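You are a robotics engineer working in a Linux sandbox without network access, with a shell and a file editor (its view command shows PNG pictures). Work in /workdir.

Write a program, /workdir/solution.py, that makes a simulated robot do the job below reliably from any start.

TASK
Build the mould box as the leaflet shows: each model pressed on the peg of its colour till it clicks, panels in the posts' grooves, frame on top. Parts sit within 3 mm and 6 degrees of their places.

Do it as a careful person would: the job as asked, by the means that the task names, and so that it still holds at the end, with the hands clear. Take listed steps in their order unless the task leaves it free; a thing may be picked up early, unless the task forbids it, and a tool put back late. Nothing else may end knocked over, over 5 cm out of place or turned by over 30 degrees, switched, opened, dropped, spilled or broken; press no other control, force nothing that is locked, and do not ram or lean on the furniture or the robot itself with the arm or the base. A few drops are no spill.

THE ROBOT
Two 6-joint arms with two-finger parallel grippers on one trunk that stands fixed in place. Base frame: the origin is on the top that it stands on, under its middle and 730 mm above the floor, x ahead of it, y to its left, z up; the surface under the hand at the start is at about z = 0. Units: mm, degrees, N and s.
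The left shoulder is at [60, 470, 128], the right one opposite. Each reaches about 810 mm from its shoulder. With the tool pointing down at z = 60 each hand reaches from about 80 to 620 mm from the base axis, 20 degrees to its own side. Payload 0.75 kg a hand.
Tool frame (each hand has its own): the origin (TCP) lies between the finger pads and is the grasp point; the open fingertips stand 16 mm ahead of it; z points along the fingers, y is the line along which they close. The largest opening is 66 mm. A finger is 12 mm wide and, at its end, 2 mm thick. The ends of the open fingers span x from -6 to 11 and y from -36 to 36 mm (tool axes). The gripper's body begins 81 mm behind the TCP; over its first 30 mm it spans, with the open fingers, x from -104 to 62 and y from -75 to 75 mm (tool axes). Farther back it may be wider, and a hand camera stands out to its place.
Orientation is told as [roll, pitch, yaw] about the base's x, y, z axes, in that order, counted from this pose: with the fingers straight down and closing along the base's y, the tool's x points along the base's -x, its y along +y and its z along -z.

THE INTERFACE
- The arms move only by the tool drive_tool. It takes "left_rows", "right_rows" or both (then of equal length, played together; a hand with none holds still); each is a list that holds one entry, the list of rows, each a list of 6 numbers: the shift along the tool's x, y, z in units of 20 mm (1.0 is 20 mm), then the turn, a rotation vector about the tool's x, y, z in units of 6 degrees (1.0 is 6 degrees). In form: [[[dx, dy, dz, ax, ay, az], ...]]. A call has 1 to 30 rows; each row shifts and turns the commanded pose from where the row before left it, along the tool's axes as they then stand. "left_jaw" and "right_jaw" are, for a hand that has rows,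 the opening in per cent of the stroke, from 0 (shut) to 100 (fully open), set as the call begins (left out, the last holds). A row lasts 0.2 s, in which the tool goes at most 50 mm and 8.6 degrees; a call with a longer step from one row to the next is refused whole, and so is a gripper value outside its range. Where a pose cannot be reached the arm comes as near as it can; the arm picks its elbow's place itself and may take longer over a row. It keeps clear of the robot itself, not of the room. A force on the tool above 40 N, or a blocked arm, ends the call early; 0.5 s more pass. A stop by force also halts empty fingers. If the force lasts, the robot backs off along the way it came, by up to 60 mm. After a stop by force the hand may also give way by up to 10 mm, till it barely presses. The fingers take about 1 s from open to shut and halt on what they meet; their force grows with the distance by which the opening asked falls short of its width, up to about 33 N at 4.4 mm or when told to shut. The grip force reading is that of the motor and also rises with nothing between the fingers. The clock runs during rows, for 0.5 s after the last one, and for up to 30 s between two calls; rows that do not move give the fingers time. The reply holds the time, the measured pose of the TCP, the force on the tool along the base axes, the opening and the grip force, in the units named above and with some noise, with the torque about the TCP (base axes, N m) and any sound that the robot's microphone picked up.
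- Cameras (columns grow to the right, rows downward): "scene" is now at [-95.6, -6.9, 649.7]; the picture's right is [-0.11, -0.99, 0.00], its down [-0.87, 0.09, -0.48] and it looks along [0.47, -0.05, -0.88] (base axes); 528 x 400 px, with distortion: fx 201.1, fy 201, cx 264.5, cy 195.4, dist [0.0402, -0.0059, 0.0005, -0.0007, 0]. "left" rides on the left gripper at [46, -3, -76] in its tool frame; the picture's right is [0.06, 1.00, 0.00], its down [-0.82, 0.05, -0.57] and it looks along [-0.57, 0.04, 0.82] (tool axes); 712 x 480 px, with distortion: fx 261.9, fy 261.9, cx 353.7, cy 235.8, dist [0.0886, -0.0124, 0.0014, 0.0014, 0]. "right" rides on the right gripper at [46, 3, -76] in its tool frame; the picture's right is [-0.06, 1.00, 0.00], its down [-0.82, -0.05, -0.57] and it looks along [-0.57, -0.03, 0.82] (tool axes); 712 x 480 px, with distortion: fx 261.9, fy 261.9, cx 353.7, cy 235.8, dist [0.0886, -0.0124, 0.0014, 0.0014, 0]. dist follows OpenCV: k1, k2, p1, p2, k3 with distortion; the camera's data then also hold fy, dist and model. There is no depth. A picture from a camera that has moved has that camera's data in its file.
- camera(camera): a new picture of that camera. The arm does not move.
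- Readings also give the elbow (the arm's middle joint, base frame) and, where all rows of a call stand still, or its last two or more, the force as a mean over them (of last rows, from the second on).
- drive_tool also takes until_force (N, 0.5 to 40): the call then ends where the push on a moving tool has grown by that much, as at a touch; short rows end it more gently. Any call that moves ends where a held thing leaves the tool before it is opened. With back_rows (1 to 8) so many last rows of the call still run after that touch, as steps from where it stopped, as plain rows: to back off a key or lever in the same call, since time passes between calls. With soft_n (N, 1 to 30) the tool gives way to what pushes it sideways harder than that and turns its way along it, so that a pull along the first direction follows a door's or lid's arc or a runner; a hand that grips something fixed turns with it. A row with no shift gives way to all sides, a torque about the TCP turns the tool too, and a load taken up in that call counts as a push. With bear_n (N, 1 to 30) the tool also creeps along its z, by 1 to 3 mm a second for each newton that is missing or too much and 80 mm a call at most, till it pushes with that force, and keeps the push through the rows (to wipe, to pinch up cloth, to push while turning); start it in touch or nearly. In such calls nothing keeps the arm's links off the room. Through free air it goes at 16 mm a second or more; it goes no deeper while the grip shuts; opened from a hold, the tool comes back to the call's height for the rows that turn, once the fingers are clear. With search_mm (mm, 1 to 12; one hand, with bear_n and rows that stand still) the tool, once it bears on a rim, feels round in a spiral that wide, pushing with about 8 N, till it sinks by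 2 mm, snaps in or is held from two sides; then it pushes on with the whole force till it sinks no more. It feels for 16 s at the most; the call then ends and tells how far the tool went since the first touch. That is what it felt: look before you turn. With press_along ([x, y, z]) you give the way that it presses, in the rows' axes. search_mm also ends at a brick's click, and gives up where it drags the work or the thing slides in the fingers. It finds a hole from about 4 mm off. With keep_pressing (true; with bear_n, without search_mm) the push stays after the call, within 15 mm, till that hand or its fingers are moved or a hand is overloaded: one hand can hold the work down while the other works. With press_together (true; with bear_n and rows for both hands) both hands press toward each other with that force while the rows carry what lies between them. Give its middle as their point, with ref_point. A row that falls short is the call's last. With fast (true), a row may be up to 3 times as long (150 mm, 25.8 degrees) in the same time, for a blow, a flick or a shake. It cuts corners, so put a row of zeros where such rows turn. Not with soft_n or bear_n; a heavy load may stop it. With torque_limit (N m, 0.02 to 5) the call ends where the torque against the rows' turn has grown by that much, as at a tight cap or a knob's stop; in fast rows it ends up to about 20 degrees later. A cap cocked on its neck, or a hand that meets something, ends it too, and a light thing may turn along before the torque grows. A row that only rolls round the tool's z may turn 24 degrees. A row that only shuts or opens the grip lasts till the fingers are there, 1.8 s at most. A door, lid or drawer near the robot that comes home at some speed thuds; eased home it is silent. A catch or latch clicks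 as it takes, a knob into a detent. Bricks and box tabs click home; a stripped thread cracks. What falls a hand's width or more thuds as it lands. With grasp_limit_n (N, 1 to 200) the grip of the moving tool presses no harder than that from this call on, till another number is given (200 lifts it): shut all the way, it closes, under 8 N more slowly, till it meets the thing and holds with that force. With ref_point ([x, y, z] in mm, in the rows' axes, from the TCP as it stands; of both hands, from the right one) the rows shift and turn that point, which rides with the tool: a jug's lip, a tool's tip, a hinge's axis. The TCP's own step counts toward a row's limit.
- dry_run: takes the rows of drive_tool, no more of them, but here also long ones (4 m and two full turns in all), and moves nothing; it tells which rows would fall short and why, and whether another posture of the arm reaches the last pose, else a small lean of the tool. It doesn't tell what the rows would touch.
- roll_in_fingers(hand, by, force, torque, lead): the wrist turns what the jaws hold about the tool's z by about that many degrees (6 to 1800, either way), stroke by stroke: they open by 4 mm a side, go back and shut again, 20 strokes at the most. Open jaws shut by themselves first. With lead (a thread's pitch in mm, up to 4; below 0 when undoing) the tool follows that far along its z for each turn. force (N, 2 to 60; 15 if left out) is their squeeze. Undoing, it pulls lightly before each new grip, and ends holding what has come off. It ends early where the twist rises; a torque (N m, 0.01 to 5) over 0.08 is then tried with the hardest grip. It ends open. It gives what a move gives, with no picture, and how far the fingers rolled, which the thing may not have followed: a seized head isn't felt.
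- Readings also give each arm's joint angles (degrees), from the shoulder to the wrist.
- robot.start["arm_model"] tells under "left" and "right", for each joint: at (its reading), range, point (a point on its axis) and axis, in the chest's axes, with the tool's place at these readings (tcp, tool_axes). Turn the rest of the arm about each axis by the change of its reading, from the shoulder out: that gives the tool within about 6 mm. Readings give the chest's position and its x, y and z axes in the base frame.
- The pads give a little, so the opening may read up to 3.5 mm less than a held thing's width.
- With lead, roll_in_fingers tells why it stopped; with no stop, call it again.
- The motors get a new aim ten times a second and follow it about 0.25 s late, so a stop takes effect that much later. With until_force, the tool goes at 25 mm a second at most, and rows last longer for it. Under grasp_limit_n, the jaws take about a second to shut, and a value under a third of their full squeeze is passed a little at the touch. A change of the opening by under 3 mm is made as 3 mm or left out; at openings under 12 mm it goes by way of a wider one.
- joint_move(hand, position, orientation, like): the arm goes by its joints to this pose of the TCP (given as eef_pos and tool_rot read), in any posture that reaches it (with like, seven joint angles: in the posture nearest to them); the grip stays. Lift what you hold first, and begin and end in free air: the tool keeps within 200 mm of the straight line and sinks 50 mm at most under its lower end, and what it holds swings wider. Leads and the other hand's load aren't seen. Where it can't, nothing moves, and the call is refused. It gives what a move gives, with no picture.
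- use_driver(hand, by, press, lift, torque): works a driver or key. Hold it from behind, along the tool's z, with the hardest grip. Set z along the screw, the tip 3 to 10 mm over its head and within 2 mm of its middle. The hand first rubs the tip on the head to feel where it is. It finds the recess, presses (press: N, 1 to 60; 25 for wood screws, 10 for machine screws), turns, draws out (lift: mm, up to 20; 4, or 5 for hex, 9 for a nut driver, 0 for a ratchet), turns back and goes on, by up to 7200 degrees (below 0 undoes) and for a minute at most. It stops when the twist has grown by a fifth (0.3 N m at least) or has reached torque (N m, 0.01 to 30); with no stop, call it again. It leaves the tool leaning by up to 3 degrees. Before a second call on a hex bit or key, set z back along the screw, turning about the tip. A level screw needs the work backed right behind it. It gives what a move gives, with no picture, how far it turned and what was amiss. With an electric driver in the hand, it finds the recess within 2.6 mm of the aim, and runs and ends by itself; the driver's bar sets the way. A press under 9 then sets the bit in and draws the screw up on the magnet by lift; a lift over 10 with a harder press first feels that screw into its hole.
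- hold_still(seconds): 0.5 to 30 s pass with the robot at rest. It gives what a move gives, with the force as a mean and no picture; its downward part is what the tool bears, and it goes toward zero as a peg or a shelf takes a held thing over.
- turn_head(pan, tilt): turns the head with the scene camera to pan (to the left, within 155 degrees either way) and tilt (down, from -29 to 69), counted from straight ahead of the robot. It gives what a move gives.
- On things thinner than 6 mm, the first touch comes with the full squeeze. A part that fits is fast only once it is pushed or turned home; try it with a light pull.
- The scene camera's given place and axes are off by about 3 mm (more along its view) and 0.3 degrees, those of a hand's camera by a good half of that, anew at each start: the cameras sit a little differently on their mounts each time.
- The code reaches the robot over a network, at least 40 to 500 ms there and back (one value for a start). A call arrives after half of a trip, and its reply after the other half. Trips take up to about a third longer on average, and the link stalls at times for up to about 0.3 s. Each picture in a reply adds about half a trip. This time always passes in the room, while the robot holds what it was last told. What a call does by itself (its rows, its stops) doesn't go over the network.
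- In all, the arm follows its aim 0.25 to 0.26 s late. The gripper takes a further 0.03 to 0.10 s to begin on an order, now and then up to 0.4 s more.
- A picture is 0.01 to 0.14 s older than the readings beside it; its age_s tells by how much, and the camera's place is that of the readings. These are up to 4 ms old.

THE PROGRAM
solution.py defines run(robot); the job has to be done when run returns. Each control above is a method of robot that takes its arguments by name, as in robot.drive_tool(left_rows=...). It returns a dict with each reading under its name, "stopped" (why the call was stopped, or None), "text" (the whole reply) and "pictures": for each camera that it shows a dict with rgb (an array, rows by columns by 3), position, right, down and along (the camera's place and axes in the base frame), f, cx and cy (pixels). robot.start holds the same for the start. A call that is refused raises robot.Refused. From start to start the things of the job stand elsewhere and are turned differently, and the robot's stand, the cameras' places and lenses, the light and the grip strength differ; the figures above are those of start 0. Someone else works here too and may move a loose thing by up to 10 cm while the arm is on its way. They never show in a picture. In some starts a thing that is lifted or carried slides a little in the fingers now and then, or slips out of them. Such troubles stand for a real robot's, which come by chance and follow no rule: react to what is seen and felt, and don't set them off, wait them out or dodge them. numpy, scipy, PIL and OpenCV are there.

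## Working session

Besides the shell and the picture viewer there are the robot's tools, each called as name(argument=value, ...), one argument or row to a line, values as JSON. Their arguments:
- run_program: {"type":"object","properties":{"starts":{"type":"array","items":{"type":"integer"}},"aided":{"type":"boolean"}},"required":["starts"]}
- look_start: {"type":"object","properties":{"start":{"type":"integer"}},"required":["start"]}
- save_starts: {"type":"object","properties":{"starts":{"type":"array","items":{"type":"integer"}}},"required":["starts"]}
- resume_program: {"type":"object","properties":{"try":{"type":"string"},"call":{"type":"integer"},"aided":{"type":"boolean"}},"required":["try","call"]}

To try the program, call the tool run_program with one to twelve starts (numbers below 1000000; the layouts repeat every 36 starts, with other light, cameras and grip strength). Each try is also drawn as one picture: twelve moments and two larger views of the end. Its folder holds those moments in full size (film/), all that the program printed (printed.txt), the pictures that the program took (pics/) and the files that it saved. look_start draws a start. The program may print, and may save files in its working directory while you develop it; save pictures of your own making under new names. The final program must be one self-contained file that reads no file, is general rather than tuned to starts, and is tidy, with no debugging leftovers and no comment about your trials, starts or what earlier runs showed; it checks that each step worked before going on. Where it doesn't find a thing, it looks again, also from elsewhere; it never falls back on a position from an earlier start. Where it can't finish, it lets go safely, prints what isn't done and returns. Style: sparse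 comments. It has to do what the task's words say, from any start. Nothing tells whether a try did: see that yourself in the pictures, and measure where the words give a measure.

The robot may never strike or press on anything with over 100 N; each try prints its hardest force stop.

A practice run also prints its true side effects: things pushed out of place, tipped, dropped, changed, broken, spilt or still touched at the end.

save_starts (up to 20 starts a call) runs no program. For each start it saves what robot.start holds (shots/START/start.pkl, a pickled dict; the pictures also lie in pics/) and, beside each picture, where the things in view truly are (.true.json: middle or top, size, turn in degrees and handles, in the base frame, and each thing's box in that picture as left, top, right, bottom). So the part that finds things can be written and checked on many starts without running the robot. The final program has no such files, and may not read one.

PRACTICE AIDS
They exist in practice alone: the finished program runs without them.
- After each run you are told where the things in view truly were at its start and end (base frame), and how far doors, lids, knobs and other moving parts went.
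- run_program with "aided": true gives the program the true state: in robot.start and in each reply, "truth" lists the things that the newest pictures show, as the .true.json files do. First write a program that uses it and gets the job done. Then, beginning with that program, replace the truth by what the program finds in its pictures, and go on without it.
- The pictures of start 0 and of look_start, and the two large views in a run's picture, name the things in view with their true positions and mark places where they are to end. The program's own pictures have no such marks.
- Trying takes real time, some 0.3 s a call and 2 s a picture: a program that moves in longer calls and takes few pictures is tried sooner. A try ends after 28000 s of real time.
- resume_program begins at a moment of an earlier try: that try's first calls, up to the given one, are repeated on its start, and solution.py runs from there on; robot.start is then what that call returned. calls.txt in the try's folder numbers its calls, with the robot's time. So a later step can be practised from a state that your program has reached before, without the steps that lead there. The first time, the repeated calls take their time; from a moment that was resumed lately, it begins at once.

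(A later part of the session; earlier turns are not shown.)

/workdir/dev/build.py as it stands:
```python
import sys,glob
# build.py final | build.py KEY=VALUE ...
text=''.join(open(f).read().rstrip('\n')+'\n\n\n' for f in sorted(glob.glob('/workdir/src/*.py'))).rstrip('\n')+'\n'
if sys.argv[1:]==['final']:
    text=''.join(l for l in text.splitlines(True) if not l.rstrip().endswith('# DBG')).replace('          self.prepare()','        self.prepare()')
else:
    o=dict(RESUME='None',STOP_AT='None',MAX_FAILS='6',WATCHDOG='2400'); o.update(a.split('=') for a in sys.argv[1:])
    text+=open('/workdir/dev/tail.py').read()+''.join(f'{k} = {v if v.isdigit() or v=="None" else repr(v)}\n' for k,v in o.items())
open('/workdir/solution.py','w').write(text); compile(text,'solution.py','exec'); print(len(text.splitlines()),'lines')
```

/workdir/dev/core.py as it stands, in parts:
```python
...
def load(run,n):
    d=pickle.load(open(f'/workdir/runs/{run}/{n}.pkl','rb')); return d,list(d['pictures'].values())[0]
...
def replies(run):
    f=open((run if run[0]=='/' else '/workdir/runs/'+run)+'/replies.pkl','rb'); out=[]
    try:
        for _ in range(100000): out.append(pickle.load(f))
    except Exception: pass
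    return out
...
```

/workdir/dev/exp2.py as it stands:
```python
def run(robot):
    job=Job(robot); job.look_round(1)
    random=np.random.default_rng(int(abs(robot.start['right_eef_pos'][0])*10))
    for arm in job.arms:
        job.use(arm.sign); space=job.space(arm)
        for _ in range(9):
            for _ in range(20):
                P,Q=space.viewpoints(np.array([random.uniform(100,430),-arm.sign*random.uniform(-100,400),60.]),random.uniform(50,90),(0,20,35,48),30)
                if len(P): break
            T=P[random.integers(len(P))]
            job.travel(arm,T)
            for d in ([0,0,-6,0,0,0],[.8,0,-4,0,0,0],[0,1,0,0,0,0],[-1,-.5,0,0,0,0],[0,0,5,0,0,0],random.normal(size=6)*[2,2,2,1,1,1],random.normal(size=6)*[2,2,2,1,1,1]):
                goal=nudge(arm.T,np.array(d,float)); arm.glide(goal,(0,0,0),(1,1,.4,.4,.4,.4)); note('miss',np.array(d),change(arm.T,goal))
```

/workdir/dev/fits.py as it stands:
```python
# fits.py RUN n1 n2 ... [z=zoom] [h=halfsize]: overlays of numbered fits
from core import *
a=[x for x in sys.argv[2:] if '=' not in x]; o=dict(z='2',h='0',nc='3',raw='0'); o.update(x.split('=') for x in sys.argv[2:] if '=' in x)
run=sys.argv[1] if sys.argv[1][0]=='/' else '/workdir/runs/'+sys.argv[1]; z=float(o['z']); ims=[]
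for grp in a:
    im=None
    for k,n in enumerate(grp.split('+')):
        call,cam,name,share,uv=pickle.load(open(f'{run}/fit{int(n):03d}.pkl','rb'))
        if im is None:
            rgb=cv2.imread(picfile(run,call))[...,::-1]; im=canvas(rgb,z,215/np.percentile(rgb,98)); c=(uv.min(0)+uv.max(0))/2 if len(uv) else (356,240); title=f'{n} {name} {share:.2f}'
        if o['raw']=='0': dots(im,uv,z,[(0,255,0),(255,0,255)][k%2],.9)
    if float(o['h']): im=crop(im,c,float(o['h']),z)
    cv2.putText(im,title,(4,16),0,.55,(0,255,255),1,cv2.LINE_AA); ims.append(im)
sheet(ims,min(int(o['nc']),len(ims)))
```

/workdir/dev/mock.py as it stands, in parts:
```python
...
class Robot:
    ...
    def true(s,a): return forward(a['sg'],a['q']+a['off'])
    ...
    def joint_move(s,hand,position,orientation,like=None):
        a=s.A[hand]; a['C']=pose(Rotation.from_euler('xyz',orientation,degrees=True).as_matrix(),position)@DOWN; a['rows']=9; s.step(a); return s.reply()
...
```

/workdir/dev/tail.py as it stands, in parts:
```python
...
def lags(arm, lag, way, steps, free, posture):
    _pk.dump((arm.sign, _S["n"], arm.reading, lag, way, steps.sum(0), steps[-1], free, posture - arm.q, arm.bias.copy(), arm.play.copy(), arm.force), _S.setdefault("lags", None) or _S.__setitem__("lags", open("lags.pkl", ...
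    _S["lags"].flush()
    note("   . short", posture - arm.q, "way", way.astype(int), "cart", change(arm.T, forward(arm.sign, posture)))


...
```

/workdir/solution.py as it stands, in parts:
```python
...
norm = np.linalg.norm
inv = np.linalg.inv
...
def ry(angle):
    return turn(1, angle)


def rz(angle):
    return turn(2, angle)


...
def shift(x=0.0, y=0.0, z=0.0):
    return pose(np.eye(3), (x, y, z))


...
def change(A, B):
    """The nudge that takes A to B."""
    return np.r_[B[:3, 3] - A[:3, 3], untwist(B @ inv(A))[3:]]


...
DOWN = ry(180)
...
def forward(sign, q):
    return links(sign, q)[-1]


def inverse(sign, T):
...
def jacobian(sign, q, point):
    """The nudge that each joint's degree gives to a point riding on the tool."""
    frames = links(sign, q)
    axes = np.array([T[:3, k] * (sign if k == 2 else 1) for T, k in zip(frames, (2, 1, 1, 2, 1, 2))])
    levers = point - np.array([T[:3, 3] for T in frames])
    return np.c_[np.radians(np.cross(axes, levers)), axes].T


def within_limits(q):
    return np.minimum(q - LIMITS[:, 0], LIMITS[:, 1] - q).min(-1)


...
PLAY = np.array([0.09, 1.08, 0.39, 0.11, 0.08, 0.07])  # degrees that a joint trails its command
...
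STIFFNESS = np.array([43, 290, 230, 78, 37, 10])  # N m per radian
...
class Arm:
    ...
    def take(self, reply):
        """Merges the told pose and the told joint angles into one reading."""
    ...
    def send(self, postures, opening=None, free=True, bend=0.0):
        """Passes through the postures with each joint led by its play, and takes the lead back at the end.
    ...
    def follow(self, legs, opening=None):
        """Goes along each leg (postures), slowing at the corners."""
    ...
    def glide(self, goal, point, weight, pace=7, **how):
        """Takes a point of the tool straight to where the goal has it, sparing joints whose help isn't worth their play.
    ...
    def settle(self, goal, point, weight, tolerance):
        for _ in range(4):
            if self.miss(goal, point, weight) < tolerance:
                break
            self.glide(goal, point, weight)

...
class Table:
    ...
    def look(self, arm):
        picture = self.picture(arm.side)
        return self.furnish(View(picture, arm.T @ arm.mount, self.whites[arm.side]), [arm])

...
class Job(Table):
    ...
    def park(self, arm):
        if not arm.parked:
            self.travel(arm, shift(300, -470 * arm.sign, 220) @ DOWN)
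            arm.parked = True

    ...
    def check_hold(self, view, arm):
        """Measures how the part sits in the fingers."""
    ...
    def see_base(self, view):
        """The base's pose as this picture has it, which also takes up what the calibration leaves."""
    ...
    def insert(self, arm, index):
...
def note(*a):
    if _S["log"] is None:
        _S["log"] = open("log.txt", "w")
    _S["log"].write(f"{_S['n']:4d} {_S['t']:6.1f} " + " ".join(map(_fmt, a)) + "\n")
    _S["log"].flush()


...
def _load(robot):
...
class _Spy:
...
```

```bash
cd /workdir/dev && python3 - <<'E'
from core import *
R=replies('014_start13')
for i in (121,123,124): print(R[i][2]['text'].split('\nright_eef')[1].replace('\n',' | ')[:900]); print()
print(R[81][2]['text'].split('\nright_eef')[1].replace('\n',' | ')[:900])
E
cat exp2.py; cat > exp3.py <<'E'


def _run(robot):
    job = Job(robot)
    arm = job.arms[0]
    job.park(job.arms[1])
    rng = np.random.default_rng(1)
    out = []
    for goal in (shift(300, -60, 150) @ rz(120) @ ry(45) @ DOWN, shift(280, -150, 150) @ rz(-30) @ ry(10) @ DOWN):
        q0 = inverse(1, goal)
        if within_limits(q0) < 3:
            goal = shift(*goal[:3, 3]) @ rz(-60) @ ry(45) @ DOWN
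            q0 = inverse(1, goal)
        arm.follow([[arm.q, q0]])
        for k in range(40):
            way = rng.choice([-1, 1], 6)
            c = q0 + way * (PLAY + rng.uniform(0.1, 0.3, 6))
            T = forward(1, c)
            if k % 2 == 0 or k >= 30:
                pass
            like = {"like": np.insert(c, 2, 0).tolist()} if k < 28 else {}
            r = robot.joint_move(hand="right", position=T[:3, 3].tolist(), orientation=Rotation.from_matrix((T @ DOWN)[:3, :3]).as_euler("xyz", degrees=True).tolist(), **like)
            before = arm.reading
            arm.take(r)
            arm.command = c
            out.append((q0, c, way, before, arm.reading, bool(like), r["time"]))
            note(k, way, c - arm.reading, arm.reading - before, r["stopped"])
    _pk.dump(out, open("out.pkl", "wb"))
E
cd .. && python3 dev/build.py WATCHDOG=400 && cat dev/exp3.py >> solution.py && timeout -s INT 200 python3 dev/mock.py 1 | head -5
```

```text
_pos: [107.6, -310.5, 44.0] | right_tool_rot: [-1.9, -46.6, 169.4] | right_force: [1.9, 0.6, 5.2] | right_moment: [-0.11, 0.18, 0.14] | right_grip_width: 38.5 | right_grasp_force: 0.0 | right_joint angles: [33.8, -0.4, 0.0, 145.9, 33.7, 73.4, -156.3] | right_elbow: [107.9, -438.0, 428.1] | right hand out of reach, approached as far as the arm can: row 1 (row 1: the arm would meet the robot's body; short by 4.0 mm and 0.0 degrees) | right joints allow a turn about the tool's z of: [150.0, -10.0] | chest position: [0.0, 0.0, 127.9] | chest axes: [[1.0, 0.0, 0.0], [0.0, 1.0, 0.0], [0.0, 0.0, 1.0]] | head pan, tilt: [-0.1, 60.0]

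_pos: [107.4, -310.5, 43.7] | right_tool_rot: [-1.9, -46.7, 169.4] | right_force: [2.2, -0.1, 5.5] | right_moment: [-0.07, 0.21, 0.1] | right_grip_width: 38.5 | right_grasp_force: 0.0 | right_joint angles: [33.8, -0.3, 0.0, 145.9, 33.7, 73.4, -156.3] | right_elbow: [107.9, -438.0, 428.1] | right hand out of reach, approached as far as the arm can: row 1 (row 1: the arm would meet the robot's body; short by 11.0 mm and 1.0 degrees) | right joints allow a turn about the tool's z of: [150.0, -10.0] | chest position: [0.0, 0.0, 127.9] | chest axes: [[1.0, 0.0, 0.0], [0.0, 1.0, 0.0], [0.0, 0.0, 1.0]] | head pan, tilt: [-0.1, 60.0]

_pos: [106.4, -313.9, 46.3] | right_tool_rot: [-0.4, -47.9, 168.4] | right_force: [2.0, -1.2, 3.9] | right_moment: [0.02, 0.19, 0.11] | right_grip_width: 38.5 | right_grasp_force: 0.0 | right_joint angles: [33.1, -0.1, 0.0, 145.8, 33.1, 74.9, -155.9] | right_elbow: [110.0, -437.9, 428.0] | right hand out of reach, approached as far as the arm can: row 4 (row 4: the arm would meet the robot's body; short by 4.0 mm and 0.0 degrees) | right joints allow a turn about the tool's z of: [150.0, -20.0] | chest position: [0.0, 0.0, 127.9] | chest axes: [[1.0, 0.0, 0.0], [0.0, 1.0, 0.0], [0.0, 0.0, 1.0]] | head pan, tilt: [-0.1, 60.0]

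_pos: [203.7, 38.6, 47.5] | right_tool_rot: [3.8, 39.8, -70.0] | right_force: [-0.1, -0.2, 5.5] | right_moment: [0.04, -0.1, -0.05] | right_grip_width: 22.5 | right_grasp_force: 33.1 | right_joint angles: [65.5, 24.6, 0.0, 101.3, 50.8, 31.1, 97.6] | right_elbow: [134.0, -307.1, 376.0] | chest position: [0.0, 0.0, 127.9] | chest axes: [[1.0, 0.0, 0.0], [0.0, 1.0, 0.0], [0.0, 0.0, 1.0]] | head pan, tilt: [-0.1, 60.0]
def run(robot):
    job=Job(robot); job.look_round(1)
    random=np.random.default_rng(int(abs(robot.start['right_eef_pos'][0])*10))
    for arm in job.arms:
        job.use(arm.sign); space=job.space(arm)
        for _ in range(9):
            for _ in range(20):
                P,Q=space.viewpoints(np.array([random.uniform(100,430),-arm.sign*random.uniform(-100,400),60.]),random.uniform(50,90),(0,20,35,48),30)
                if len(P): break
            T=P[random.integers(len(P))]
            job.travel(arm,T)
            for d in ([0,0,-6,0,0,0],[.8,0,-4,0,0,0],[0,1,0,0,0,0],[-1,-.5,0,0,0,0],[0,0,5,0,0,0],random.normal(size=6)*[2,2,2,1,1,1],random.normal(size=6)*[2,2,2,1,1,1]):
                goal=nudge(arm.T,np.array(d,float)); arm.glide(goal,(0,0,0),(1,1,.4,.4,.4,.4)); note('miss',np.array(d),change(arm.T,goal))
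1658 lines
calls 85 sim 11.5 real 0 cpu 2
post 130.8; post 318.3; post 272.5; post 263.4; short panel 218.5; short panel 202.2; long panel 225.5; long panel 233.7; frame 231.9; buoy 313.2; cask 384.1; capstan 320.6; 
```

run_program(
  starts=[1,6],
  aided=true,
)

```text
start 1: the program ran to its end; ended at 84 s after 85 calls; force stops 0; side effects: none; picture: runs/015_start1/film.png
truly, at the start (base frame, mm): mould base middle [334.0, -52.0, 12.0], turned -141.0 degrees; corner post middle [122.0, -23.0, 36.0], turned 98.0 degrees; corner post middle [281.0, 340.0, 36.0], turned -9.0 degrees; corner post middle [256.0, 284.0, 36.0], turned 139.0 degrees; corner post middle [65.0, 132.0, 36.0], turned 153.0 degrees; short side panel middle [350.0, 207.0, 34.0], turned -111.0 degrees; short side panel middle [383.0, 194.0, 34.0], turned -111.0 degrees; long side panel middle [417.0, 181.0, 34.0], turned -111.0 degrees; long side panel middle [450.0, 168.0, 34.0], turned -111.0 degrees; tie frame middle [402.0, -263.0, 6.0], turned -3.0 degrees; model buoy middle [121.0, -225.0, 13.0], turned -64.0 degrees; model cask middle [315.0, -435.0, 11.0], turned -6.0 degrees; model capstan middle [428.0, -371.0, 12.0], turned 53.0 degrees; slotted block middle [400.0, 188.0, 11.0], turned -111.0 degrees; mould box leaflet middle [614.0, 15.0, 133.0], turned -92.0 degrees; silicone tub middle [650.0, -370.0, 65.0], turned -90.0 degrees
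truly, at the end (base frame, mm): mould base middle [334.0, -52.0, 12.0], turned -141.0 degrees; corner post middle [122.0, -23.0, 36.0], turned 98.0 degrees; corner post middle [281.0, 340.0, 36.0], turned -9.0 degrees; corner post middle [256.0, 284.0, 36.0], turned 139.0 degrees; corner post middle [65.0, 132.0, 36.0], turned 153.0 degrees; short side panel middle [350.0, 207.0, 34.0], turned -111.0 degrees; short side panel middle [383.0, 194.0, 34.0], turned -111.0 degrees; long side panel middle [417.0, 181.0, 34.0], turned -111.0 degrees; long side panel middle [450.0, 168.0, 34.0], turned -111.0 degrees; tie frame middle [402.0, -263.0, 6.0], turned -3.0 degrees; model buoy middle [121.0, -225.0, 13.0], turned -64.0 degrees; model cask middle [315.0, -435.0, 11.0], turned -6.0 degrees; model capstan middle [428.0, -371.0, 12.0], turned 53.0 degrees; lamp mast middle [335.0, 490.0, 27.0], turned -90.0 degrees; wheelhouse roof middle [245.0, 475.0, 9.0], turned -100.0 degrees; tug funnel middle [320.0, 565.0, 20.0], turned -90.0 degrees
calls 85 sim 83.9 real 66 cpu 2

start 6: the program ran to its end; ended at 91 s after 85 calls; force stops 0; side effects: none; picture: runs/015_start6/film.png
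truly, at the start (base frame, mm): mould base middle [332.0, -46.0, 12.0], turned -19.0 degrees; corner post middle [16.0, 213.0, 36.0], turned -69.0 degrees; corner post middle [434.0, 265.0, 36.0], turned -69.0 degrees; corner post middle [188.0, 203.0, 36.0], turned 58.0 degrees; corner post middle [209.0, 263.0, 36.0], turned 79.0 degrees; short side panel middle [265.0, 211.0, 34.0], turned -88.0 degrees; short side panel middle [301.0, 212.0, 34.0], turned -88.0 degrees; long side panel middle [337.0, 214.0, 34.0], turned -88.0 degrees; long side panel middle [373.0, 215.0, 34.0], turned -88.0 degrees; tie frame middle [321.0, -298.0, 6.0], turned 137.0 degrees; model buoy middle [99.0, -211.0, 13.0], turned 19.0 degrees; model cask middle [23.0, -193.0, 11.0], turned -172.0 degrees; model capstan middle [138.0, -132.0, 12.0], turned -84.0 degrees; slotted block middle [319.0, 213.0, 11.0], turned -88.0 degrees; mould box leaflet middle [565.0, -4.0, 133.0], turned -91.0 degrees; silicone tub middle [600.0, -320.0, 65.0], turned -90.0 degrees
truly, at the end (base frame, mm): mould base middle [332.0, -46.0, 12.0], turned -19.0 degrees; corner post middle [16.0, 213.0, 36.0], turned -69.0 degrees; corner post middle [434.0, 265.0, 36.0], turned -69.0 degrees; corner post middle [188.0, 203.0, 36.0], turned 58.0 degrees; corner post middle [209.0, 263.0, 36.0], turned 79.0 degrees; short side panel middle [265.0, 211.0, 34.0], turned -88.0 degrees; short side panel middle [301.0, 212.0, 34.0], turned -88.0 degrees; long side panel middle [337.0, 214.0, 34.0], turned -88.0 degrees; long side panel middle [373.0, 215.0, 34.0], turned -88.0 degrees; tie frame middle [321.0, -298.0, 6.0], turned 137.0 degrees; model buoy middle [99.0, -211.0, 13.0], turned 19.0 degrees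; model cask middle [23.0, -193.0, 11.0], turned -172.0 degrees; model capstan middle [138.0, -132.0, 12.0], turned -84.0 degrees; lamp mast middle [285.0, 540.0, 27.0], turned -90.0 degrees; anchor windlass middle [365.0, 535.0, 12.0], turned -104.0 degrees; tug funnel middle [340.0, 610.0, 20.0], turned -90.0 degrees
calls 85 sim 90.8 real 69 cpu 1
```

```bash
cd /workdir/dev && python3 - <<'E'
from core import *
for run in ('015_start1','015_start6'):
    O=pickle.load(open(f'../runs/{run}/out.pkl','rb'))
    for blk in (O[:28],O[28:40],O[40:68],O[68:]):
        lag=np.array([c-r for q0,c,w,b,r,l,t in blk])[1:]; way=np.array([o[2] for o in blk])[1:]
        mv=np.array([r-b for q0,c,w,b,r,l,t in blk])[1:]
        ch=way!=np.array([o[2] for o in blk])[:-1]
        res=[]
        for j in range(6):
            k=ch[:,j]; A=np.c_[np.ones(k.sum()),way[k,j]]; x=np.linalg.lstsq(A,lag[k,j],rcond=None)[0]; res.append((*x,(lag[k,j]-A@x).std()))
        print(run,blk[0][5],'sag',np.array(res)[:,0],'play',np.array(res)[:,1],'sd',np.array(res)[:,2], 'dt',round((blk[-1][6]-blk[0][6])/(len(blk)-1),2), blk[0][0].round())
E
grep -v '   \. ' ../runs/015_start1/log.txt | head -12
```

```text
015_start1 True sag [ 0.02 -1.22 -0.31  0.2   0.    0.1 ] play [0.21 1.13 0.39 0.2  0.23 0.21] sd [0.05 0.11 0.07 0.16 0.15 0.1 ] dt 0.88 [43. 17. 94. 49. 66. 83.]
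015_start1 False sag [ 0.04 -1.3  -0.28  0.24 -0.14  0.03] play [0.19 1.2  0.43 0.22 0.32 0.2 ] sd [0.04 0.09 0.05 0.16 0.07 0.  ] dt 0.87 [43. 17. 94. 49. 66. 83.]
015_start1 True sag [-0.   -1.09 -0.29  0.04  0.02  0.02] play [0.21 1.15 0.43 0.2  0.15 0.17] sd [0.07 0.11 0.12 0.08 0.16 0.12] dt 0.88 [50.  8. 95. 10. 78. 78.]
015_start1 False sag [ 0.04 -1.13 -0.38  0.04  0.05  0.06] play [0.15 1.16 0.51 0.2  0.28 0.29] sd [0.02 0.12 0.15 0.08 0.05 0.18] dt 0.89 [50.  8. 95. 10. 78. 78.]
015_start6 True sag [ 0.01 -1.29 -0.35  0.25  0.04  0.03] play [0.2  1.25 0.46 0.21 0.22 0.2 ] sd [0.05 0.08 0.07 0.14 0.13 0.16] dt 0.96 [43. 17. 94. 49. 66. 83.]
015_start6 False sag [ 0.01 -1.24 -0.38  0.22  0.01  0.27] play [0.2  1.23 0.5  0.09 0.22 0.13] sd [0.03 0.07 0.13 0.13 0.13 0.  ] dt 0.96 [43. 17. 94. 49. 66. 83.]
015_start6 True sag [ 0.02 -1.18 -0.33  0.06 -0.07  0.04] play [0.17 1.19 0.45 0.16 0.23 0.23] sd [0.06 0.07 0.15 0.09 0.16 0.16] dt 0.97 [50.  8. 95. 10. 78. 78.]
015_start6 False sag [ 0.08 -1.15 -0.42 -0.03 -0.08  0.17] play [0.14 1.22 0.55 0.09 0.24 0.13] sd [0.02 0.08 0.08 0.06 0.1  0.09] dt 0.97 [50.  8. 95. 10. 78. 78.]
   5   11.2 0 [-1  1  1  1 -1 -1] [-0.17 -0.14  0.18  0.36 -0.2  -0.11] [-0.18  1.25  0.61  0.09 -0.16 -0.31] None
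   6   12.0 1 [-1 -1  1  1  1  1] [ 0.01 -2.38 -0.2   0.14  0.13  0.51] [-0.06 -0.34  0.35  0.14  0.14 -0.09] None
   7   12.9 2 [ 1 -1  1 -1 -1  1] [ 0.33 -2.2  -0.36 -0.44 -0.02  0.45] [ 0.18 -0.12  0.3  -0.12 -0.38  0.08] None
   8   13.8 3 [ 1 -1  1 -1 -1  1] [ 0.29 -2.11 -0.45 -0.4   0.08  0.53] [ 0.09 -0.02  0.02 -0.01 -0.08 -0.  ] None
   9   14.6 4 [-1 -1  1  1  1 -1] [-0.2  -2.1  -0.41  0.29  0.51 -0.17] [-0.01 -0.11  0.    0.    0.1   0.01] None
  10   15.5 5 [1 1 1 1 1 1] [ 0.2  -0.05 -0.47  0.22  0.19  0.19] [0.01 0.6  0.02 0.11 0.31 0.3 ] None
  11   16.4 6 [-1 -1 -1 -1 -1  1] [-0.17 -2.49 -0.62  0.16 -0.16 -0.06] [-0.21 -0.26 -1.06 -0.57 -0.05  0.21] None
  12   17.3 7 [-1  1 -1  1  1 -1] [-0.04 -0.24 -0.47  0.56 -0.02 -0.21] [ 0.    0.41 -0.21  0.27  0.25 -0.41] None
  13   18.2 8 [-1  1  1 -1  1  1] [ 0.01 -0.28  0.03 -0.13  0.06  0.45] [-0.02  0.05  0.82 -0.09  0.07 -0.09] None
  14   19.1 9 [-1 -1  1  1  1 -1] [-0.11 -2.27 -0.14  0.31 -0.03 -0.08] [-0.04 -0.51  0.16  0.17 -0.02 -0.  ] None
  15   20.0 10 [-1  1  1 -1  1 -1] [ 0.04  0.04 -0.29  0.03  0.09  0.02] [ 0.01  0.11  0.07 -0.19 -0.07 -0.11] None
  16   20.8 11 [-1  1  1  1 -1 -1] [-0.13 -0.23 -0.22  0.46 -0.49  0.05] [-0.01  0.34  0.01  0.08 -0.02  0.  ] None
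```

```bash
cd /workdir && cat > dev/exp4.py <<'E'


def run(robot):
    job = _load(_Spy(robot))
    arm = [a for a in job.arms if a.held][0]
    thing = arm.held
    kind = thing.kind
    place = kind.seats[0]

    def watch(tag):
        view = job.look(arm)
        job.check_hold(view, arm)
        note(tag, "seen", change(job.see_base(view) @ place, thing.T), "read", change(seat, thing.T), arm.force)

    view = job.look(arm)
    seat = job.see_base(view) @ place
    foot = thing.local[:3, 3]
    radial = np.r_[thing.T[:2, 3] - (60, -470 * arm.sign), 0]
    radial /= norm(radial)
    tangent = np.cross([0, 0, 1], radial)
    note("radial", radial, "tool x", arm.T[:3, 0], "z", arm.T[:3, 2])
    J = jacobian(arm.sign, arm.q, thing.T[:3, 3])
    Jm = np.degrees(J[:3]) / 1000
    B = np.array([radial, tangent, [0, 0, 1]])
    note("compliance", B @ (Jm / STIFFNESS @ Jm.T * 1000) @ B.T)
    for centre, stroke in ((tangent * 3, radial), (radial * 3, tangent)):
        for drive in (2.0, 4.0):
            arm.settle(shift(*centre) @ shift(z=kind.entry + 3) @ seat @ inv(thing.local), foot, kind.weight, 0.6)
            arm.glide(shift(*centre) @ shift(z=kind.entry - 1.5) @ seat @ inv(thing.local), foot, kind.weight, 3, free=False)
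            watch("landed")
            h = change(seat, thing.T)[2]
            q0 = arm.q
            A = J * kind.weight[:, None] * np.array([1, 1, 2.5, 1, 1, 1])[:, None]
            W = kind.weight * np.array([1, 1, 2.5, 1, 1, 1])

            def solve(d, used):
                M = A * used
                return np.linalg.solve(M.T @ M + 1e-3 * np.eye(6), M.T @ (W * np.r_[d, 0, 0, 0]))
            q1 = q0 + solve(np.array([0, 0, -drive]), np.ones(6))
            for amount in (0, 2, 4, -2, -4, 0):
                dq = solve(stroke * amount, np.array([1, 0, 1, 1, 1, 1]))
                arm.send([q1 + dq], free=False)
                off = change(seat, thing.T)[:3] - centre
                note("drive", drive, "stroke", amount, "along", off @ stroke, "across", off @ np.cross([0, 0, 1], stroke), "z", off[2], arm.force)
            watch("after")
            arm.glide(shift(z=5) @ arm.T, foot, kind.weight)
E
python3 dev/build.py RESUME=014_start6:62 && cat dev/exp4.py >> solution.py && ls runs/014_start6/state* && sed -n 60,64p runs/014_start6/calls.txt
```

```text
1658 lines
runs/014_start6/state101.pkl
runs/014_start6/state124.pkl
runs/014_start6/state132.pkl
runs/014_start6/state41.pkl
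runs/014_start6/state62.pkl
runs/014_start6/state70.pkl
runs/014_start6/state93.pkl
60 192.6 s drive_tool
61 194.1 s drive_tool
62 194.4 s camera
63 196.7 s drive_tool
64 196.9 s camera
```

resume_program(
  try="014_start6",
  call=62,
  aided=true,
)

```text
start 6: the program ran to its end; ended at 257 s after 45 calls; force stops 0; side effects: mould cask is still touched; picture: runs/016_start6/film.png
truly, at the start (base frame, mm): mould base middle [332.0, -46.0, 12.0], turned -19.0 degrees; corner post middle [16.0, 213.0, 36.0], turned -69.0 degrees; corner post middle [434.0, 265.0, 36.0], turned -69.0 degrees; corner post middle [188.0, 203.0, 36.0], turned 58.0 degrees; corner post middle [209.0, 263.0, 36.0], turned 79.0 degrees; short side panel middle [265.0, 211.0, 34.0], turned -88.0 degrees; short side panel middle [301.0, 212.0, 34.0], turned -88.0 degrees; long side panel middle [337.0, 214.0, 34.0], turned -88.0 degrees; long side panel middle [373.0, 215.0, 34.0], turned -88.0 degrees; tie frame middle [321.0, -298.0, 6.0], turned 137.0 degrees; model buoy middle [99.0, -211.0, 13.0], turned 19.0 degrees; model cask middle [23.0, -193.0, 11.0], turned -172.0 degrees; model capstan middle [138.0, -132.0, 12.0], turned -84.0 degrees; slotted block middle [319.0, 213.0, 11.0], turned -88.0 degrees; mould box leaflet middle [565.0, -4.0, 133.0], turned -91.0 degrees; silicone tub middle [600.0, -320.0, 65.0], turned -90.0 degrees
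truly, at the end (base frame, mm): mould base middle [332.0, -46.0, 12.0], turned -19.0 degrees; corner post middle [16.0, 213.0, 36.0], turned -69.0 degrees; corner post middle [434.0, 265.0, 36.0], turned -69.0 degrees; corner post middle [188.0, 203.0, 36.0], turned 58.0 degrees; corner post middle [209.0, 263.0, 36.0], turned 79.0 degrees; short side panel middle [265.0, 211.0, 34.0], turned -88.0 degrees; short side panel middle [301.0, 212.0, 34.0], turned -88.0 degrees; long side panel middle [337.0, 214.0, 34.0], turned -88.0 degrees; long side panel middle [373.0, 215.0, 34.0], turned -88.0 degrees; tie frame middle [321.0, -298.0, 6.0], turned 137.0 degrees; model buoy middle [99.0, -211.0, 13.0], turned 19.0 degrees; model cask middle [336.0, -43.0, 45.0], turned 147.0 degrees; model capstan middle [138.0, -132.0, 12.0], turned -84.0 degrees; lamp mast middle [285.0, 540.0, 27.0], turned -90.0 degrees; mould box leaflet middle [565.0, -4.0, 133.0], turned -91.0 degrees; anchor windlass middle [365.0, 535.0, 12.0], turned -104.0 degrees
```

```bash
cd /workdir; grep -v '   \. ' runs/016_start6/log.txt | grep -v ' base ' | cut -c1-200; ls runs/016_start6/pics
```

```text
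  63    0.0 radial [0.53 0.85 0.  ] tool x [ 0.56 -0.38  0.73] z [ 0.61 -0.4  -0.68]
  63    0.0 compliance [[ 1.57  0.31  0.21]
 [ 0.31  6.39 -0.27]
 [ 0.21 -0.27  1.42]]
  66  198.5 fit 2 held cask 0.69 306 [-14.18   0.04  25.64] [ 0.04  0.05 -0.06  0.25  0.03  0.28]
  66  198.5 landed seen [-2.52  1.98  7.5   1.39 -0.2  -0.62] read [-2.58  2.27  7.42  1.42 -0.21 -0.6 ] [1.2 0.9 0.2]
  67  200.7 drive 2.00 stroke 0 along 0.10 across 0.51 z 7.03 [-1.1 -2.9 -1.2]
  68  202.2 drive 2.00 stroke 2 along 2.78 across 0.14 z 7.24 [2.5 7.3 1.2]
  69  203.8 drive 2.00 stroke 4 along 4.05 across 0.48 z 7.12 [-1.  -1.3 -0.5]
  70  205.3 drive 2.00 stroke -2 along -1.21 across 0.64 z 6.91 [ 2.   3.8 -0.1]
  71  206.9 drive 2.00 stroke -4 along -2.69 across 0.60 z 6.83 [ 0.1 -0.2 -0.9]
  72  208.4 drive 2.00 stroke 0 along 0.27 across 0.81 z 7.01 [ 0.7  1.5 -0.9]
  73  208.4 fit 4 held cask 0.73 318 [-14.2    0.15  25.67] [-0.06 -0.14  0.01 -0.35  0.07 -0.39]
  73  208.4 after seen [-2.87  2.11  7.11  1.15 -0.15 -0.72] read [-3.13  2.17  6.97  1.08 -0.18 -0.68] [ 0.7  1.5 -0.9]
  77  214.0 fit 6 held cask 0.71 317 [-14.22   0.16  25.64] [ 0.02  0.05 -0.    0.05 -0.09  0.06]
  77  214.0 landed seen [-2.06  1.84  7.08  0.21  0.18  0.57] read [-2.26  1.93  6.74  0.14  0.17  0.6 ] [-1.2 -2.8 -0.7]
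  78  216.3 drive 4.00 stroke 0 along 1.60 across -0.28 z 6.94 [ 0.1 -0.7  0.3]
  79  217.8 drive 4.00 stroke 2 along 2.64 across -0.48 z 6.93 [-1.7 -5.2 -0.8]
  80  219.5 drive 4.00 stroke 4 along 6.80 across 0.23 z 8.14 [ -3.4 -11.2  -0.3]
  81  221.0 drive 4.00 stroke -2 along 0.25 across -0.09 z 6.92 [0.4 2.3 3.2]
  82  222.6 drive 4.00 stroke -4 along -0.28 across -0.17 z 6.76 [0.9 2.9 2.4]
  83  224.1 drive 4.00 stroke 0 along 0.44 across -1.10 z 5.93 [0.5 1.5 1. ]
  84  224.1 fit 8 held cask 0.71 318 [-14.16   0.21  25.68] [-0.04 -0.05 -0.01 -0.13  0.21 -0.15]
  84  224.1 after seen [-1.12  1.24  6.07 -0.06 -0.31  0.36] read [-1.34  1.32  5.95 -0.14 -0.32  0.38] [0.5 1.5 1. ]
  88  229.6 fit 10 held cask 0.73 315 [-14.15   0.14  25.68] [ 0.01 -0.01 -0.    0.09  0.01  0.1 ]
  88  229.6 landed seen [ 1.7   3.22  7.77 -0.1  -0.95  1.16] read [ 1.19  3.24  7.64 -0.16 -0.95  1.18] [ -2.6 -10.1  -0.9]
  89  231.9 drive 2.00 stroke 0 along 0.92 across -0.61 z 7.55 [-2.3 -9.  -2.2]
  90  233.5 drive 2.00 stroke 2 along 2.67 across -1.27 z 7.07 [-0.5 -3.  -1.5]
  91  235.0 drive 2.00 stroke 4 along 3.75 across -1.91 z 7.04 [ 1.5  3.3 -1.1]
  92  236.6 drive 2.00 stroke -2 along 3.55 across -1.83 z 7.01 [-2.1  4.2  0. ]
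  93  238.1 drive 2.00 stroke -4 along -2.03 across -1.17 z 7.22 [-3.  -6.7  1.2]
  94  239.6 drive 2.00 stroke 0 along -0.33 across -1.92 z 7.24 [ 0.4  2.5 -1. ]
  95  239.6 fit 12 held cask 0.72 319 [-14.29   0.17  25.66] [ 0.06  0.    0.1  -0.04 -0.44 -0.05]
  95  239.6 after seen [ 2.86  3.69  7.18  0.23 -0.66  1.05] read [ 2.8   4.02  7.14  0.22 -0.7   1.13] [ 0.4  2.5 -1. ]
  99  245.2 fit 14 held cask 0.72 314 [-14.25   0.2   25.56] [ 0.06  0.03 -0.09  0.01 -0.05  0.01]
  99  245.2 landed seen [ 1.71  3.07  9.46  0.34 -0.32  1.14] read [ 1.62  3.28  9.59  0.32 -0.33  1.17] [ 2.6  5.5 -0.9]
 100  247.4 drive 4.00 stroke 0 along 0.45 across 0.44 z 7.11 [-2.5 -5.2 -1.4]
 101  248.9 drive 4.00 stroke 2 along 1.51 across -0.27 z 8.59 [ -1.8 -10.   -0.9]
 102  250.4 drive 4.00 stroke 4 along 3.60 across -0.94 z 8.03 [ 1.   0.  -1.8]
 103  252.0 drive 4.00 stroke -2 along -1.01 across -0.98 z 7.54 [-1.1 -1.4 -0.3]
 104  253.6 drive 4.00 stroke -4 along -3.12 across -1.69 z 7.87 [-2.5 -3.3 -0.9]
 105  255.1 drive 4.00 stroke 0 along -0.63 across -2.48 z 7.77 [ 2.1  8.9 -0.5]
 106  255.1 fit 16 held cask 0.74 319 [-14.28   0.18  25.66] [-0.06 -0.08  0.09 -0.09  0.07 -0.1 ]
 106  255.1 after seen [ 3.77  4.    7.66  0.74 -0.38  1.  ] read [ 3.52  4.28  7.67  0.79 -0.42  1.03] [ 2.1  8.9 -0.5]
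084_right.json
084_right.png
085_right.json
085_right.png
088_right.json
088_right.png
096_right.json
096_right.png
100_right.json
100_right.png
108_right.json
108_right.png
113_right.json
113_right.png
120_right.json
120_right.png
125_right.json
125_right.png
133_right.json
133_right.png
```

```bash
cd /workdir/dev && python3 - <<'E'
from core import *
def L(run):
    f=open(f'../runs/{run}/lags.pkl','rb'); out=[]
    try:
        for _ in range(10000): out.append(pickle.load(f))
    except EOFError: pass
    return out
prev=None
for sign,n,rd,lag,way,tot,last,free,short,bias,play,F in L('016_start6'):
    print(n,int(free),'way',way.astype(int),'tot',tot,'lag',lag,'short',short,'b',bias[1:3],play[1:3])
E
```

```text
64 1 way [ 1  0  0  0  0 -1] tot [ 0.36  0.    0.    0.    0.   -1.21] lag [ 0.1  -1.38 -0.74 -0.26  0.05 -0.27] short [-0.02  0.02  0.   -0.02 -0.06 -0.23] b [ 0.05 -0.29] [1.17 0.39]
65 0 way [0 1 0 0 0 1] tot [0.   0.42 0.   0.   0.   2.12] lag [ 0.07 -0.   -0.73 -0.32  0.21  0.14] short [ 0.01  0.23  0.01 -0.08  0.1   0.13] b [ 0.05 -0.29] [1.17 0.39]
67 0 way [-1  1  1  1 -1  1] tot [-0.    0.19  0.05  0.01 -0.15  0.19] lag [-0.08 -0.03 -0.49 -0.03 -0.09 -0.2 ] short [-0.08  0.2  -0.13  0.12 -0.13 -0.21] b [ 0.05 -0.29] [1.17 0.39]
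68 0 way [-1  1 -1 -1 -1 -1] tot [-0.08  0.2  -0.14 -0.12 -0.6  -0.67] lag [-0.06 -0.02 -1.26 -0.06  0.03 -0.35] short [-0.06  0.2  -0.14  0.27 -0.01 -0.29] b [ 0.05 -0.29] [1.17 0.39]
69 0 way [-1  1 -1  1 -1 -1] tot [-0.05  0.2  -0.14  0.02 -0.48 -0.75] lag [-0.1  -0.02 -1.3   0.06 -0.09 -0.23] short [-0.1   0.21 -0.18  0.21 -0.13 -0.16] b [ 0.05 -0.29] [1.17 0.39]
70 0 way [-1  1 -1  1  1  1] tot [-0.1   0.21 -0.16  0.94  1.3   1.24] lag [-0.08 -0.   -1.29  0.01  0.27 -0.14] short [-0.08  0.22 -0.17  0.16  0.09 -0.15] b [ 0.05 -0.29] [1.17 0.39]
71 0 way [-1  1 -1  1  1  1] tot [-0.08  0.22 -0.16  0.4   0.57  0.32] lag [-0.07 -0.02 -1.27  0.05  0.37 -0.28] short [-0.07  0.21 -0.15  0.19  0.19 -0.28] b [ 0.05 -0.29] [1.17 0.39]
72 0 way [-1  1 -1 -1 -1 -1] tot [-0.07  0.21 -0.16 -0.29 -0.76 -1.22] lag [-0.1  -0.   -1.28 -0.22 -0.01 -0.28] short [-0.1   0.23 -0.15  0.1  -0.05 -0.22] b [ 0.05 -0.29] [1.17 0.39]
74 1 way [ 0 -1  0  0  1 -1] tot [ 0.   -0.56  0.    0.    0.23 -0.54] lag [ 0.05 -2.83 -0.87 -0.14  0.27 -0.2 ] short [-0.01 -0.26 -0.13  0.1   0.09 -0.14] b [ 0.05 -0.29] [1.17 0.39]
75 1 way [ 0  0  0 -1  0 -1] tot [ 0.    0.    0.   -0.21  0.   -0.61] lag [ 0.07 -1.38 -0.79 -0.22  0.19 -0.47] short [ 0.01  0.07 -0.05  0.11  0.06 -0.39] b [ 0.   -0.29] [1.2  0.39]
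76 0 way [ 0  1  0  1 -1 -1] tot [ 0.    0.5   0.    0.13 -0.28 -0.61] lag [ 0.05 -0.17 -0.69 -0.04  0.02  0.16] short [-0.01  0.09  0.05  0.1  -0.02  0.28] b [ 0.   -0.29] [1.2  0.39]
78 0 way [-1  1  1  1 -1  1] tot [-0.01  0.38  0.1   0.01 -0.29  0.37] lag [-0.02  0.14 -0.3   0.1  -0.   -0.02] short [-0.02  0.4   0.05  0.24 -0.05 -0.01] b [ 0.   -0.29] [1.2  0.39]
79 0 way [-1  1  1  0 -1 -1] tot [-0.02  0.4   0.05 -0.   -0.53 -0.48] lag [-0.01  0.14 -0.32 -0.05 -0.2   0.1 ] short [-0.01  0.4   0.03  0.18 -0.25  0.21] b [ 0.   -0.29] [1.2  0.39]
80 0 way [-1  1  1 -1 -1 -1] tot [-0.01  0.4   0.02 -0.07 -0.72 -0.25] lag [-0.02  0.1   0.05 -0.09 -0.07  0.33] short [-0.01  0.36  0.41  0.23 -0.11  0.44] b [ 0.   -0.29] [1.2  0.39]
81 0 way [-1  1  1  1  1  1] tot [-0.01  0.36  0.42  0.96  1.31  1.85] lag [-0.01 -0.04  0.07  0.05 -0.02  0.15] short [-0.    0.21  0.42  0.19 -0.21  0.17] b [ 0.   -0.29] [1.2  0.39]
82 0 way [-1  1  1  1  1  1] tot [-0.    0.21  0.42  0.43  0.26  0.64] lag [-0.16 -0.03 -0.24  0.69  0.44 -0.19] short [-0.16  0.22  0.11  0.83  0.24 -0.17] b [ 0.   -0.29] [1.2  0.39]
83 0 way [-1  1  1  1 -1 -1] tot [-0.16  0.22  0.1   0.34 -0.71 -1.11] lag [-0.01 -0.02 -0.34  0.18 -0.26 -0.22] short [-0.    0.23  0.01  0.32 -0.3  -0.11] b [ 0.   -0.29] [1.2  0.39]
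85 1 way [ 0 -1  0  0  1 -1] tot [ 0.   -0.56  0.    0.    0.24 -0.54] lag [ 0.06 -2.85 -0.69 -0.22  0.19 -0.05] short [ 0.   -0.2   0.05  0.01 -0.    0.06] b [ 0.   -0.29] [1.2  0.39]
86 1 way [ 0  1  0 -1 -1 -1] tot [ 0.    0.13  0.   -0.88 -0.4  -0.24] lag [ 0.05 -0.36 -0.67 -0.3   0.03 -0.34] short [-0.01 -0.08  0.07  0.02 -0.02 -0.24] b [-0.04 -0.29] [1.21 0.39]
87 0 way [ 0  1  0  0 -1  1] tot [ 0.    0.47  0.    0.   -0.16  0.24] lag [ 0.03 -0.03 -0.74 -0.35  0.06  0.01] short [-0.03  0.29 -0.   -0.11  0.01  0.03] b [-0.06 -0.29] [1.2  0.39]
89 0 way [-1  1  1  1 -1  1] tot [-0.    0.19  0.05  0.01 -0.15  0.19] lag [-0.06 -0.14 -0.35 -0.03 -0.03  0.07] short [-0.05  0.18  0.    0.12 -0.08  0.09] b [-0.06 -0.29] [1.2  0.39]
90 0 way [ 1  1  0  1 -1  1] tot [ 0.17  0.18  0.    0.12 -0.08  0.09] lag [ 0.08 -0.15 -0.82  0.08  0.2  -0.21] short [-0.03  0.17 -0.09  0.23  0.16 -0.19] b [-0.06 -0.29] [1.2  0.39]
91 0 way [ 1  1 -1  1  1 -1] tot [ 0.19  0.17 -0.09  0.23  0.16 -0.19] lag [ 0.22 -0.32 -0.9   0.06  0.23 -0.23] short [ 0.1   0.    0.23  0.21  0.03 -0.11] b [-0.06 -0.29] [1.2  0.39]
92 0 way [-1  1  1  1  1 -1] tot [-0.58  0.    0.23  0.2   0.03 -0.12] lag [-0.53 -0.3  -0.1  -0.03  0.24  0.07] short [-0.53  0.02  0.25  0.12  0.04  0.2 ] b [-0.06 -0.29] [1.2  0.39]
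93 0 way [-1  1  1  1  1  1] tot [-0.75  0.02  0.25  0.11  0.04  0.19] lag [-0.13 -0.29 -0.08 -0.12  0.06  0.27] short [-0.13  0.03  0.27  0.03 -0.13  0.29] b [-0.06 -0.29] [1.2  0.39]
94 0 way [ 1  1  1  1 -1  1] tot [ 0.32  0.03  0.27  0.04 -0.13  0.29] lag [ 0.25 -0.31 -0.06 -0.01  0.04  0.07] short [ 0.13  0.01  0.29  0.14 -0.01  0.09] b [-0.06 -0.29] [1.2  0.39]
96 1 way [ 0 -1  0  0  1 -1] tot [ 0.   -0.55  0.    0.    0.23 -0.55] lag [ 0.05 -2.69 -0.68 -0.25  0.2  -0.07] short [-0.    0.02  0.06 -0.01  0.01  0.06] b [-0.06 -0.29] [1.2  0.39]
97 1 way [0 0 1 1 0 0] tot [0.   0.   0.39 0.26 0.   0.  ] lag [ 0.05 -1.53 -0.29 -0.1   0.01 -0.07] short [-0.   -0.02  0.07  0.05 -0.11  0.  ] b [-0.06 -0.29] [1.2  0.39]
98 0 way [ 0  1  0  0 -1  1] tot [ 0.    0.56  0.    0.   -0.3   0.21] lag [ 0.07  0.18 -0.72 -0.33  0.02 -0.12] short [ 0.01  0.5   0.   -0.1  -0.02 -0.1 ] b [-0.06 -0.28] [1.2  0.39]
100 0 way [-1  1  1  1 -1  1] tot [-0.01  0.38  0.1   0.01 -0.29  0.37] lag [-0.04  0.06 -0.72 -0.15  0.07  0.05] short [-0.04  0.37 -0.39 -0.01  0.03  0.07] b [-0.06 -0.28] [1.2  0.39]
101 0 way [ 1  1 -1 -1  1  1] tot [ 0.19  0.37 -0.39 -0.01  0.03  0.07] lag [ 0.23  0.07 -1.19 -0.39  0.03  0.07] short [ 0.11  0.38 -0.07 -0.07 -0.16  0.09] b [-0.06 -0.28] [1.2  0.39]
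102 0 way [ 1  1 -1 -1 -1  1] tot [ 0.33  0.38 -0.07 -0.07 -0.16  0.09] lag [ 0.28  0.01 -1.1  -0.47  0.04  0.07] short [ 0.16  0.33  0.02 -0.15 -0.    0.08] b [-0.06 -0.28] [1.2  0.39]
103 0 way [-1  1  1 -1 -1  1] tot [-0.52  0.33  0.02 -0.16 -0.01  0.07] lag [-0.03 -0.01 -0.43 -0.39  0.14 -0.14] short [-0.03  0.31 -0.09 -0.08  0.1  -0.12] b [-0.06 -0.28] [1.2  0.39]
104 0 way [-1  1 -1 -1  1 -1] tot [-0.25  0.31 -0.09 -0.08  0.09 -0.12] lag [-0.06 -0.01 -1.2  -0.2   0.4  -0.05] short [-0.05  0.31 -0.08  0.11  0.21  0.07] b [-0.06 -0.28] [1.2  0.39]
105 0 way [ 1  1 -1  1  1  1] tot [ 0.4   0.31 -0.09  0.12  0.21  0.07] lag [ 0.31 -0.05 -1.05 -0.14  0.49 -0.13] short [ 0.19  0.27  0.07  0.    0.3  -0.12] b [-0.06 -0.28] [1.2  0.39]
107 1 way [ 0 -1  0  0  1 -1] tot [ 0.   -0.55  0.    0.    0.23 -0.57] lag [ 0.06 -2.98 -0.7  -0.23  0.06 -0.3 ] short [-0.   -0.27  0.04  0.   -0.14 -0.18] b [-0.06 -0.28] [1.2  0.39]
```

```bash
cd /workdir/dev && python3 - <<'E'
import json,glob
for s in (0,1,6,13):
    for t in json.load(open(glob.glob(f'../shots/{s}/pics/*scene.true.json')[0])):
        if any(k in t['name'] for k in ('buoy','cask','capstan')) : print(s,{k:v for k,v in t.items() if k!='box'})
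E
python3 fits.py 014_start6 19 20 33 34 47 48 z=5.5 h=36; cp ../view/a.png ../view/b.png;  python3 fits.py 014_start1 34 35 46 48 49 52 z=3.2 h=62
```

```text
Traceback (most recent call last):
  File "<stdin>", line 4, in <module>
  File "<stdin>", line 4, in <genexpr>
TypeError: string indices must be integers, not 'str'
```

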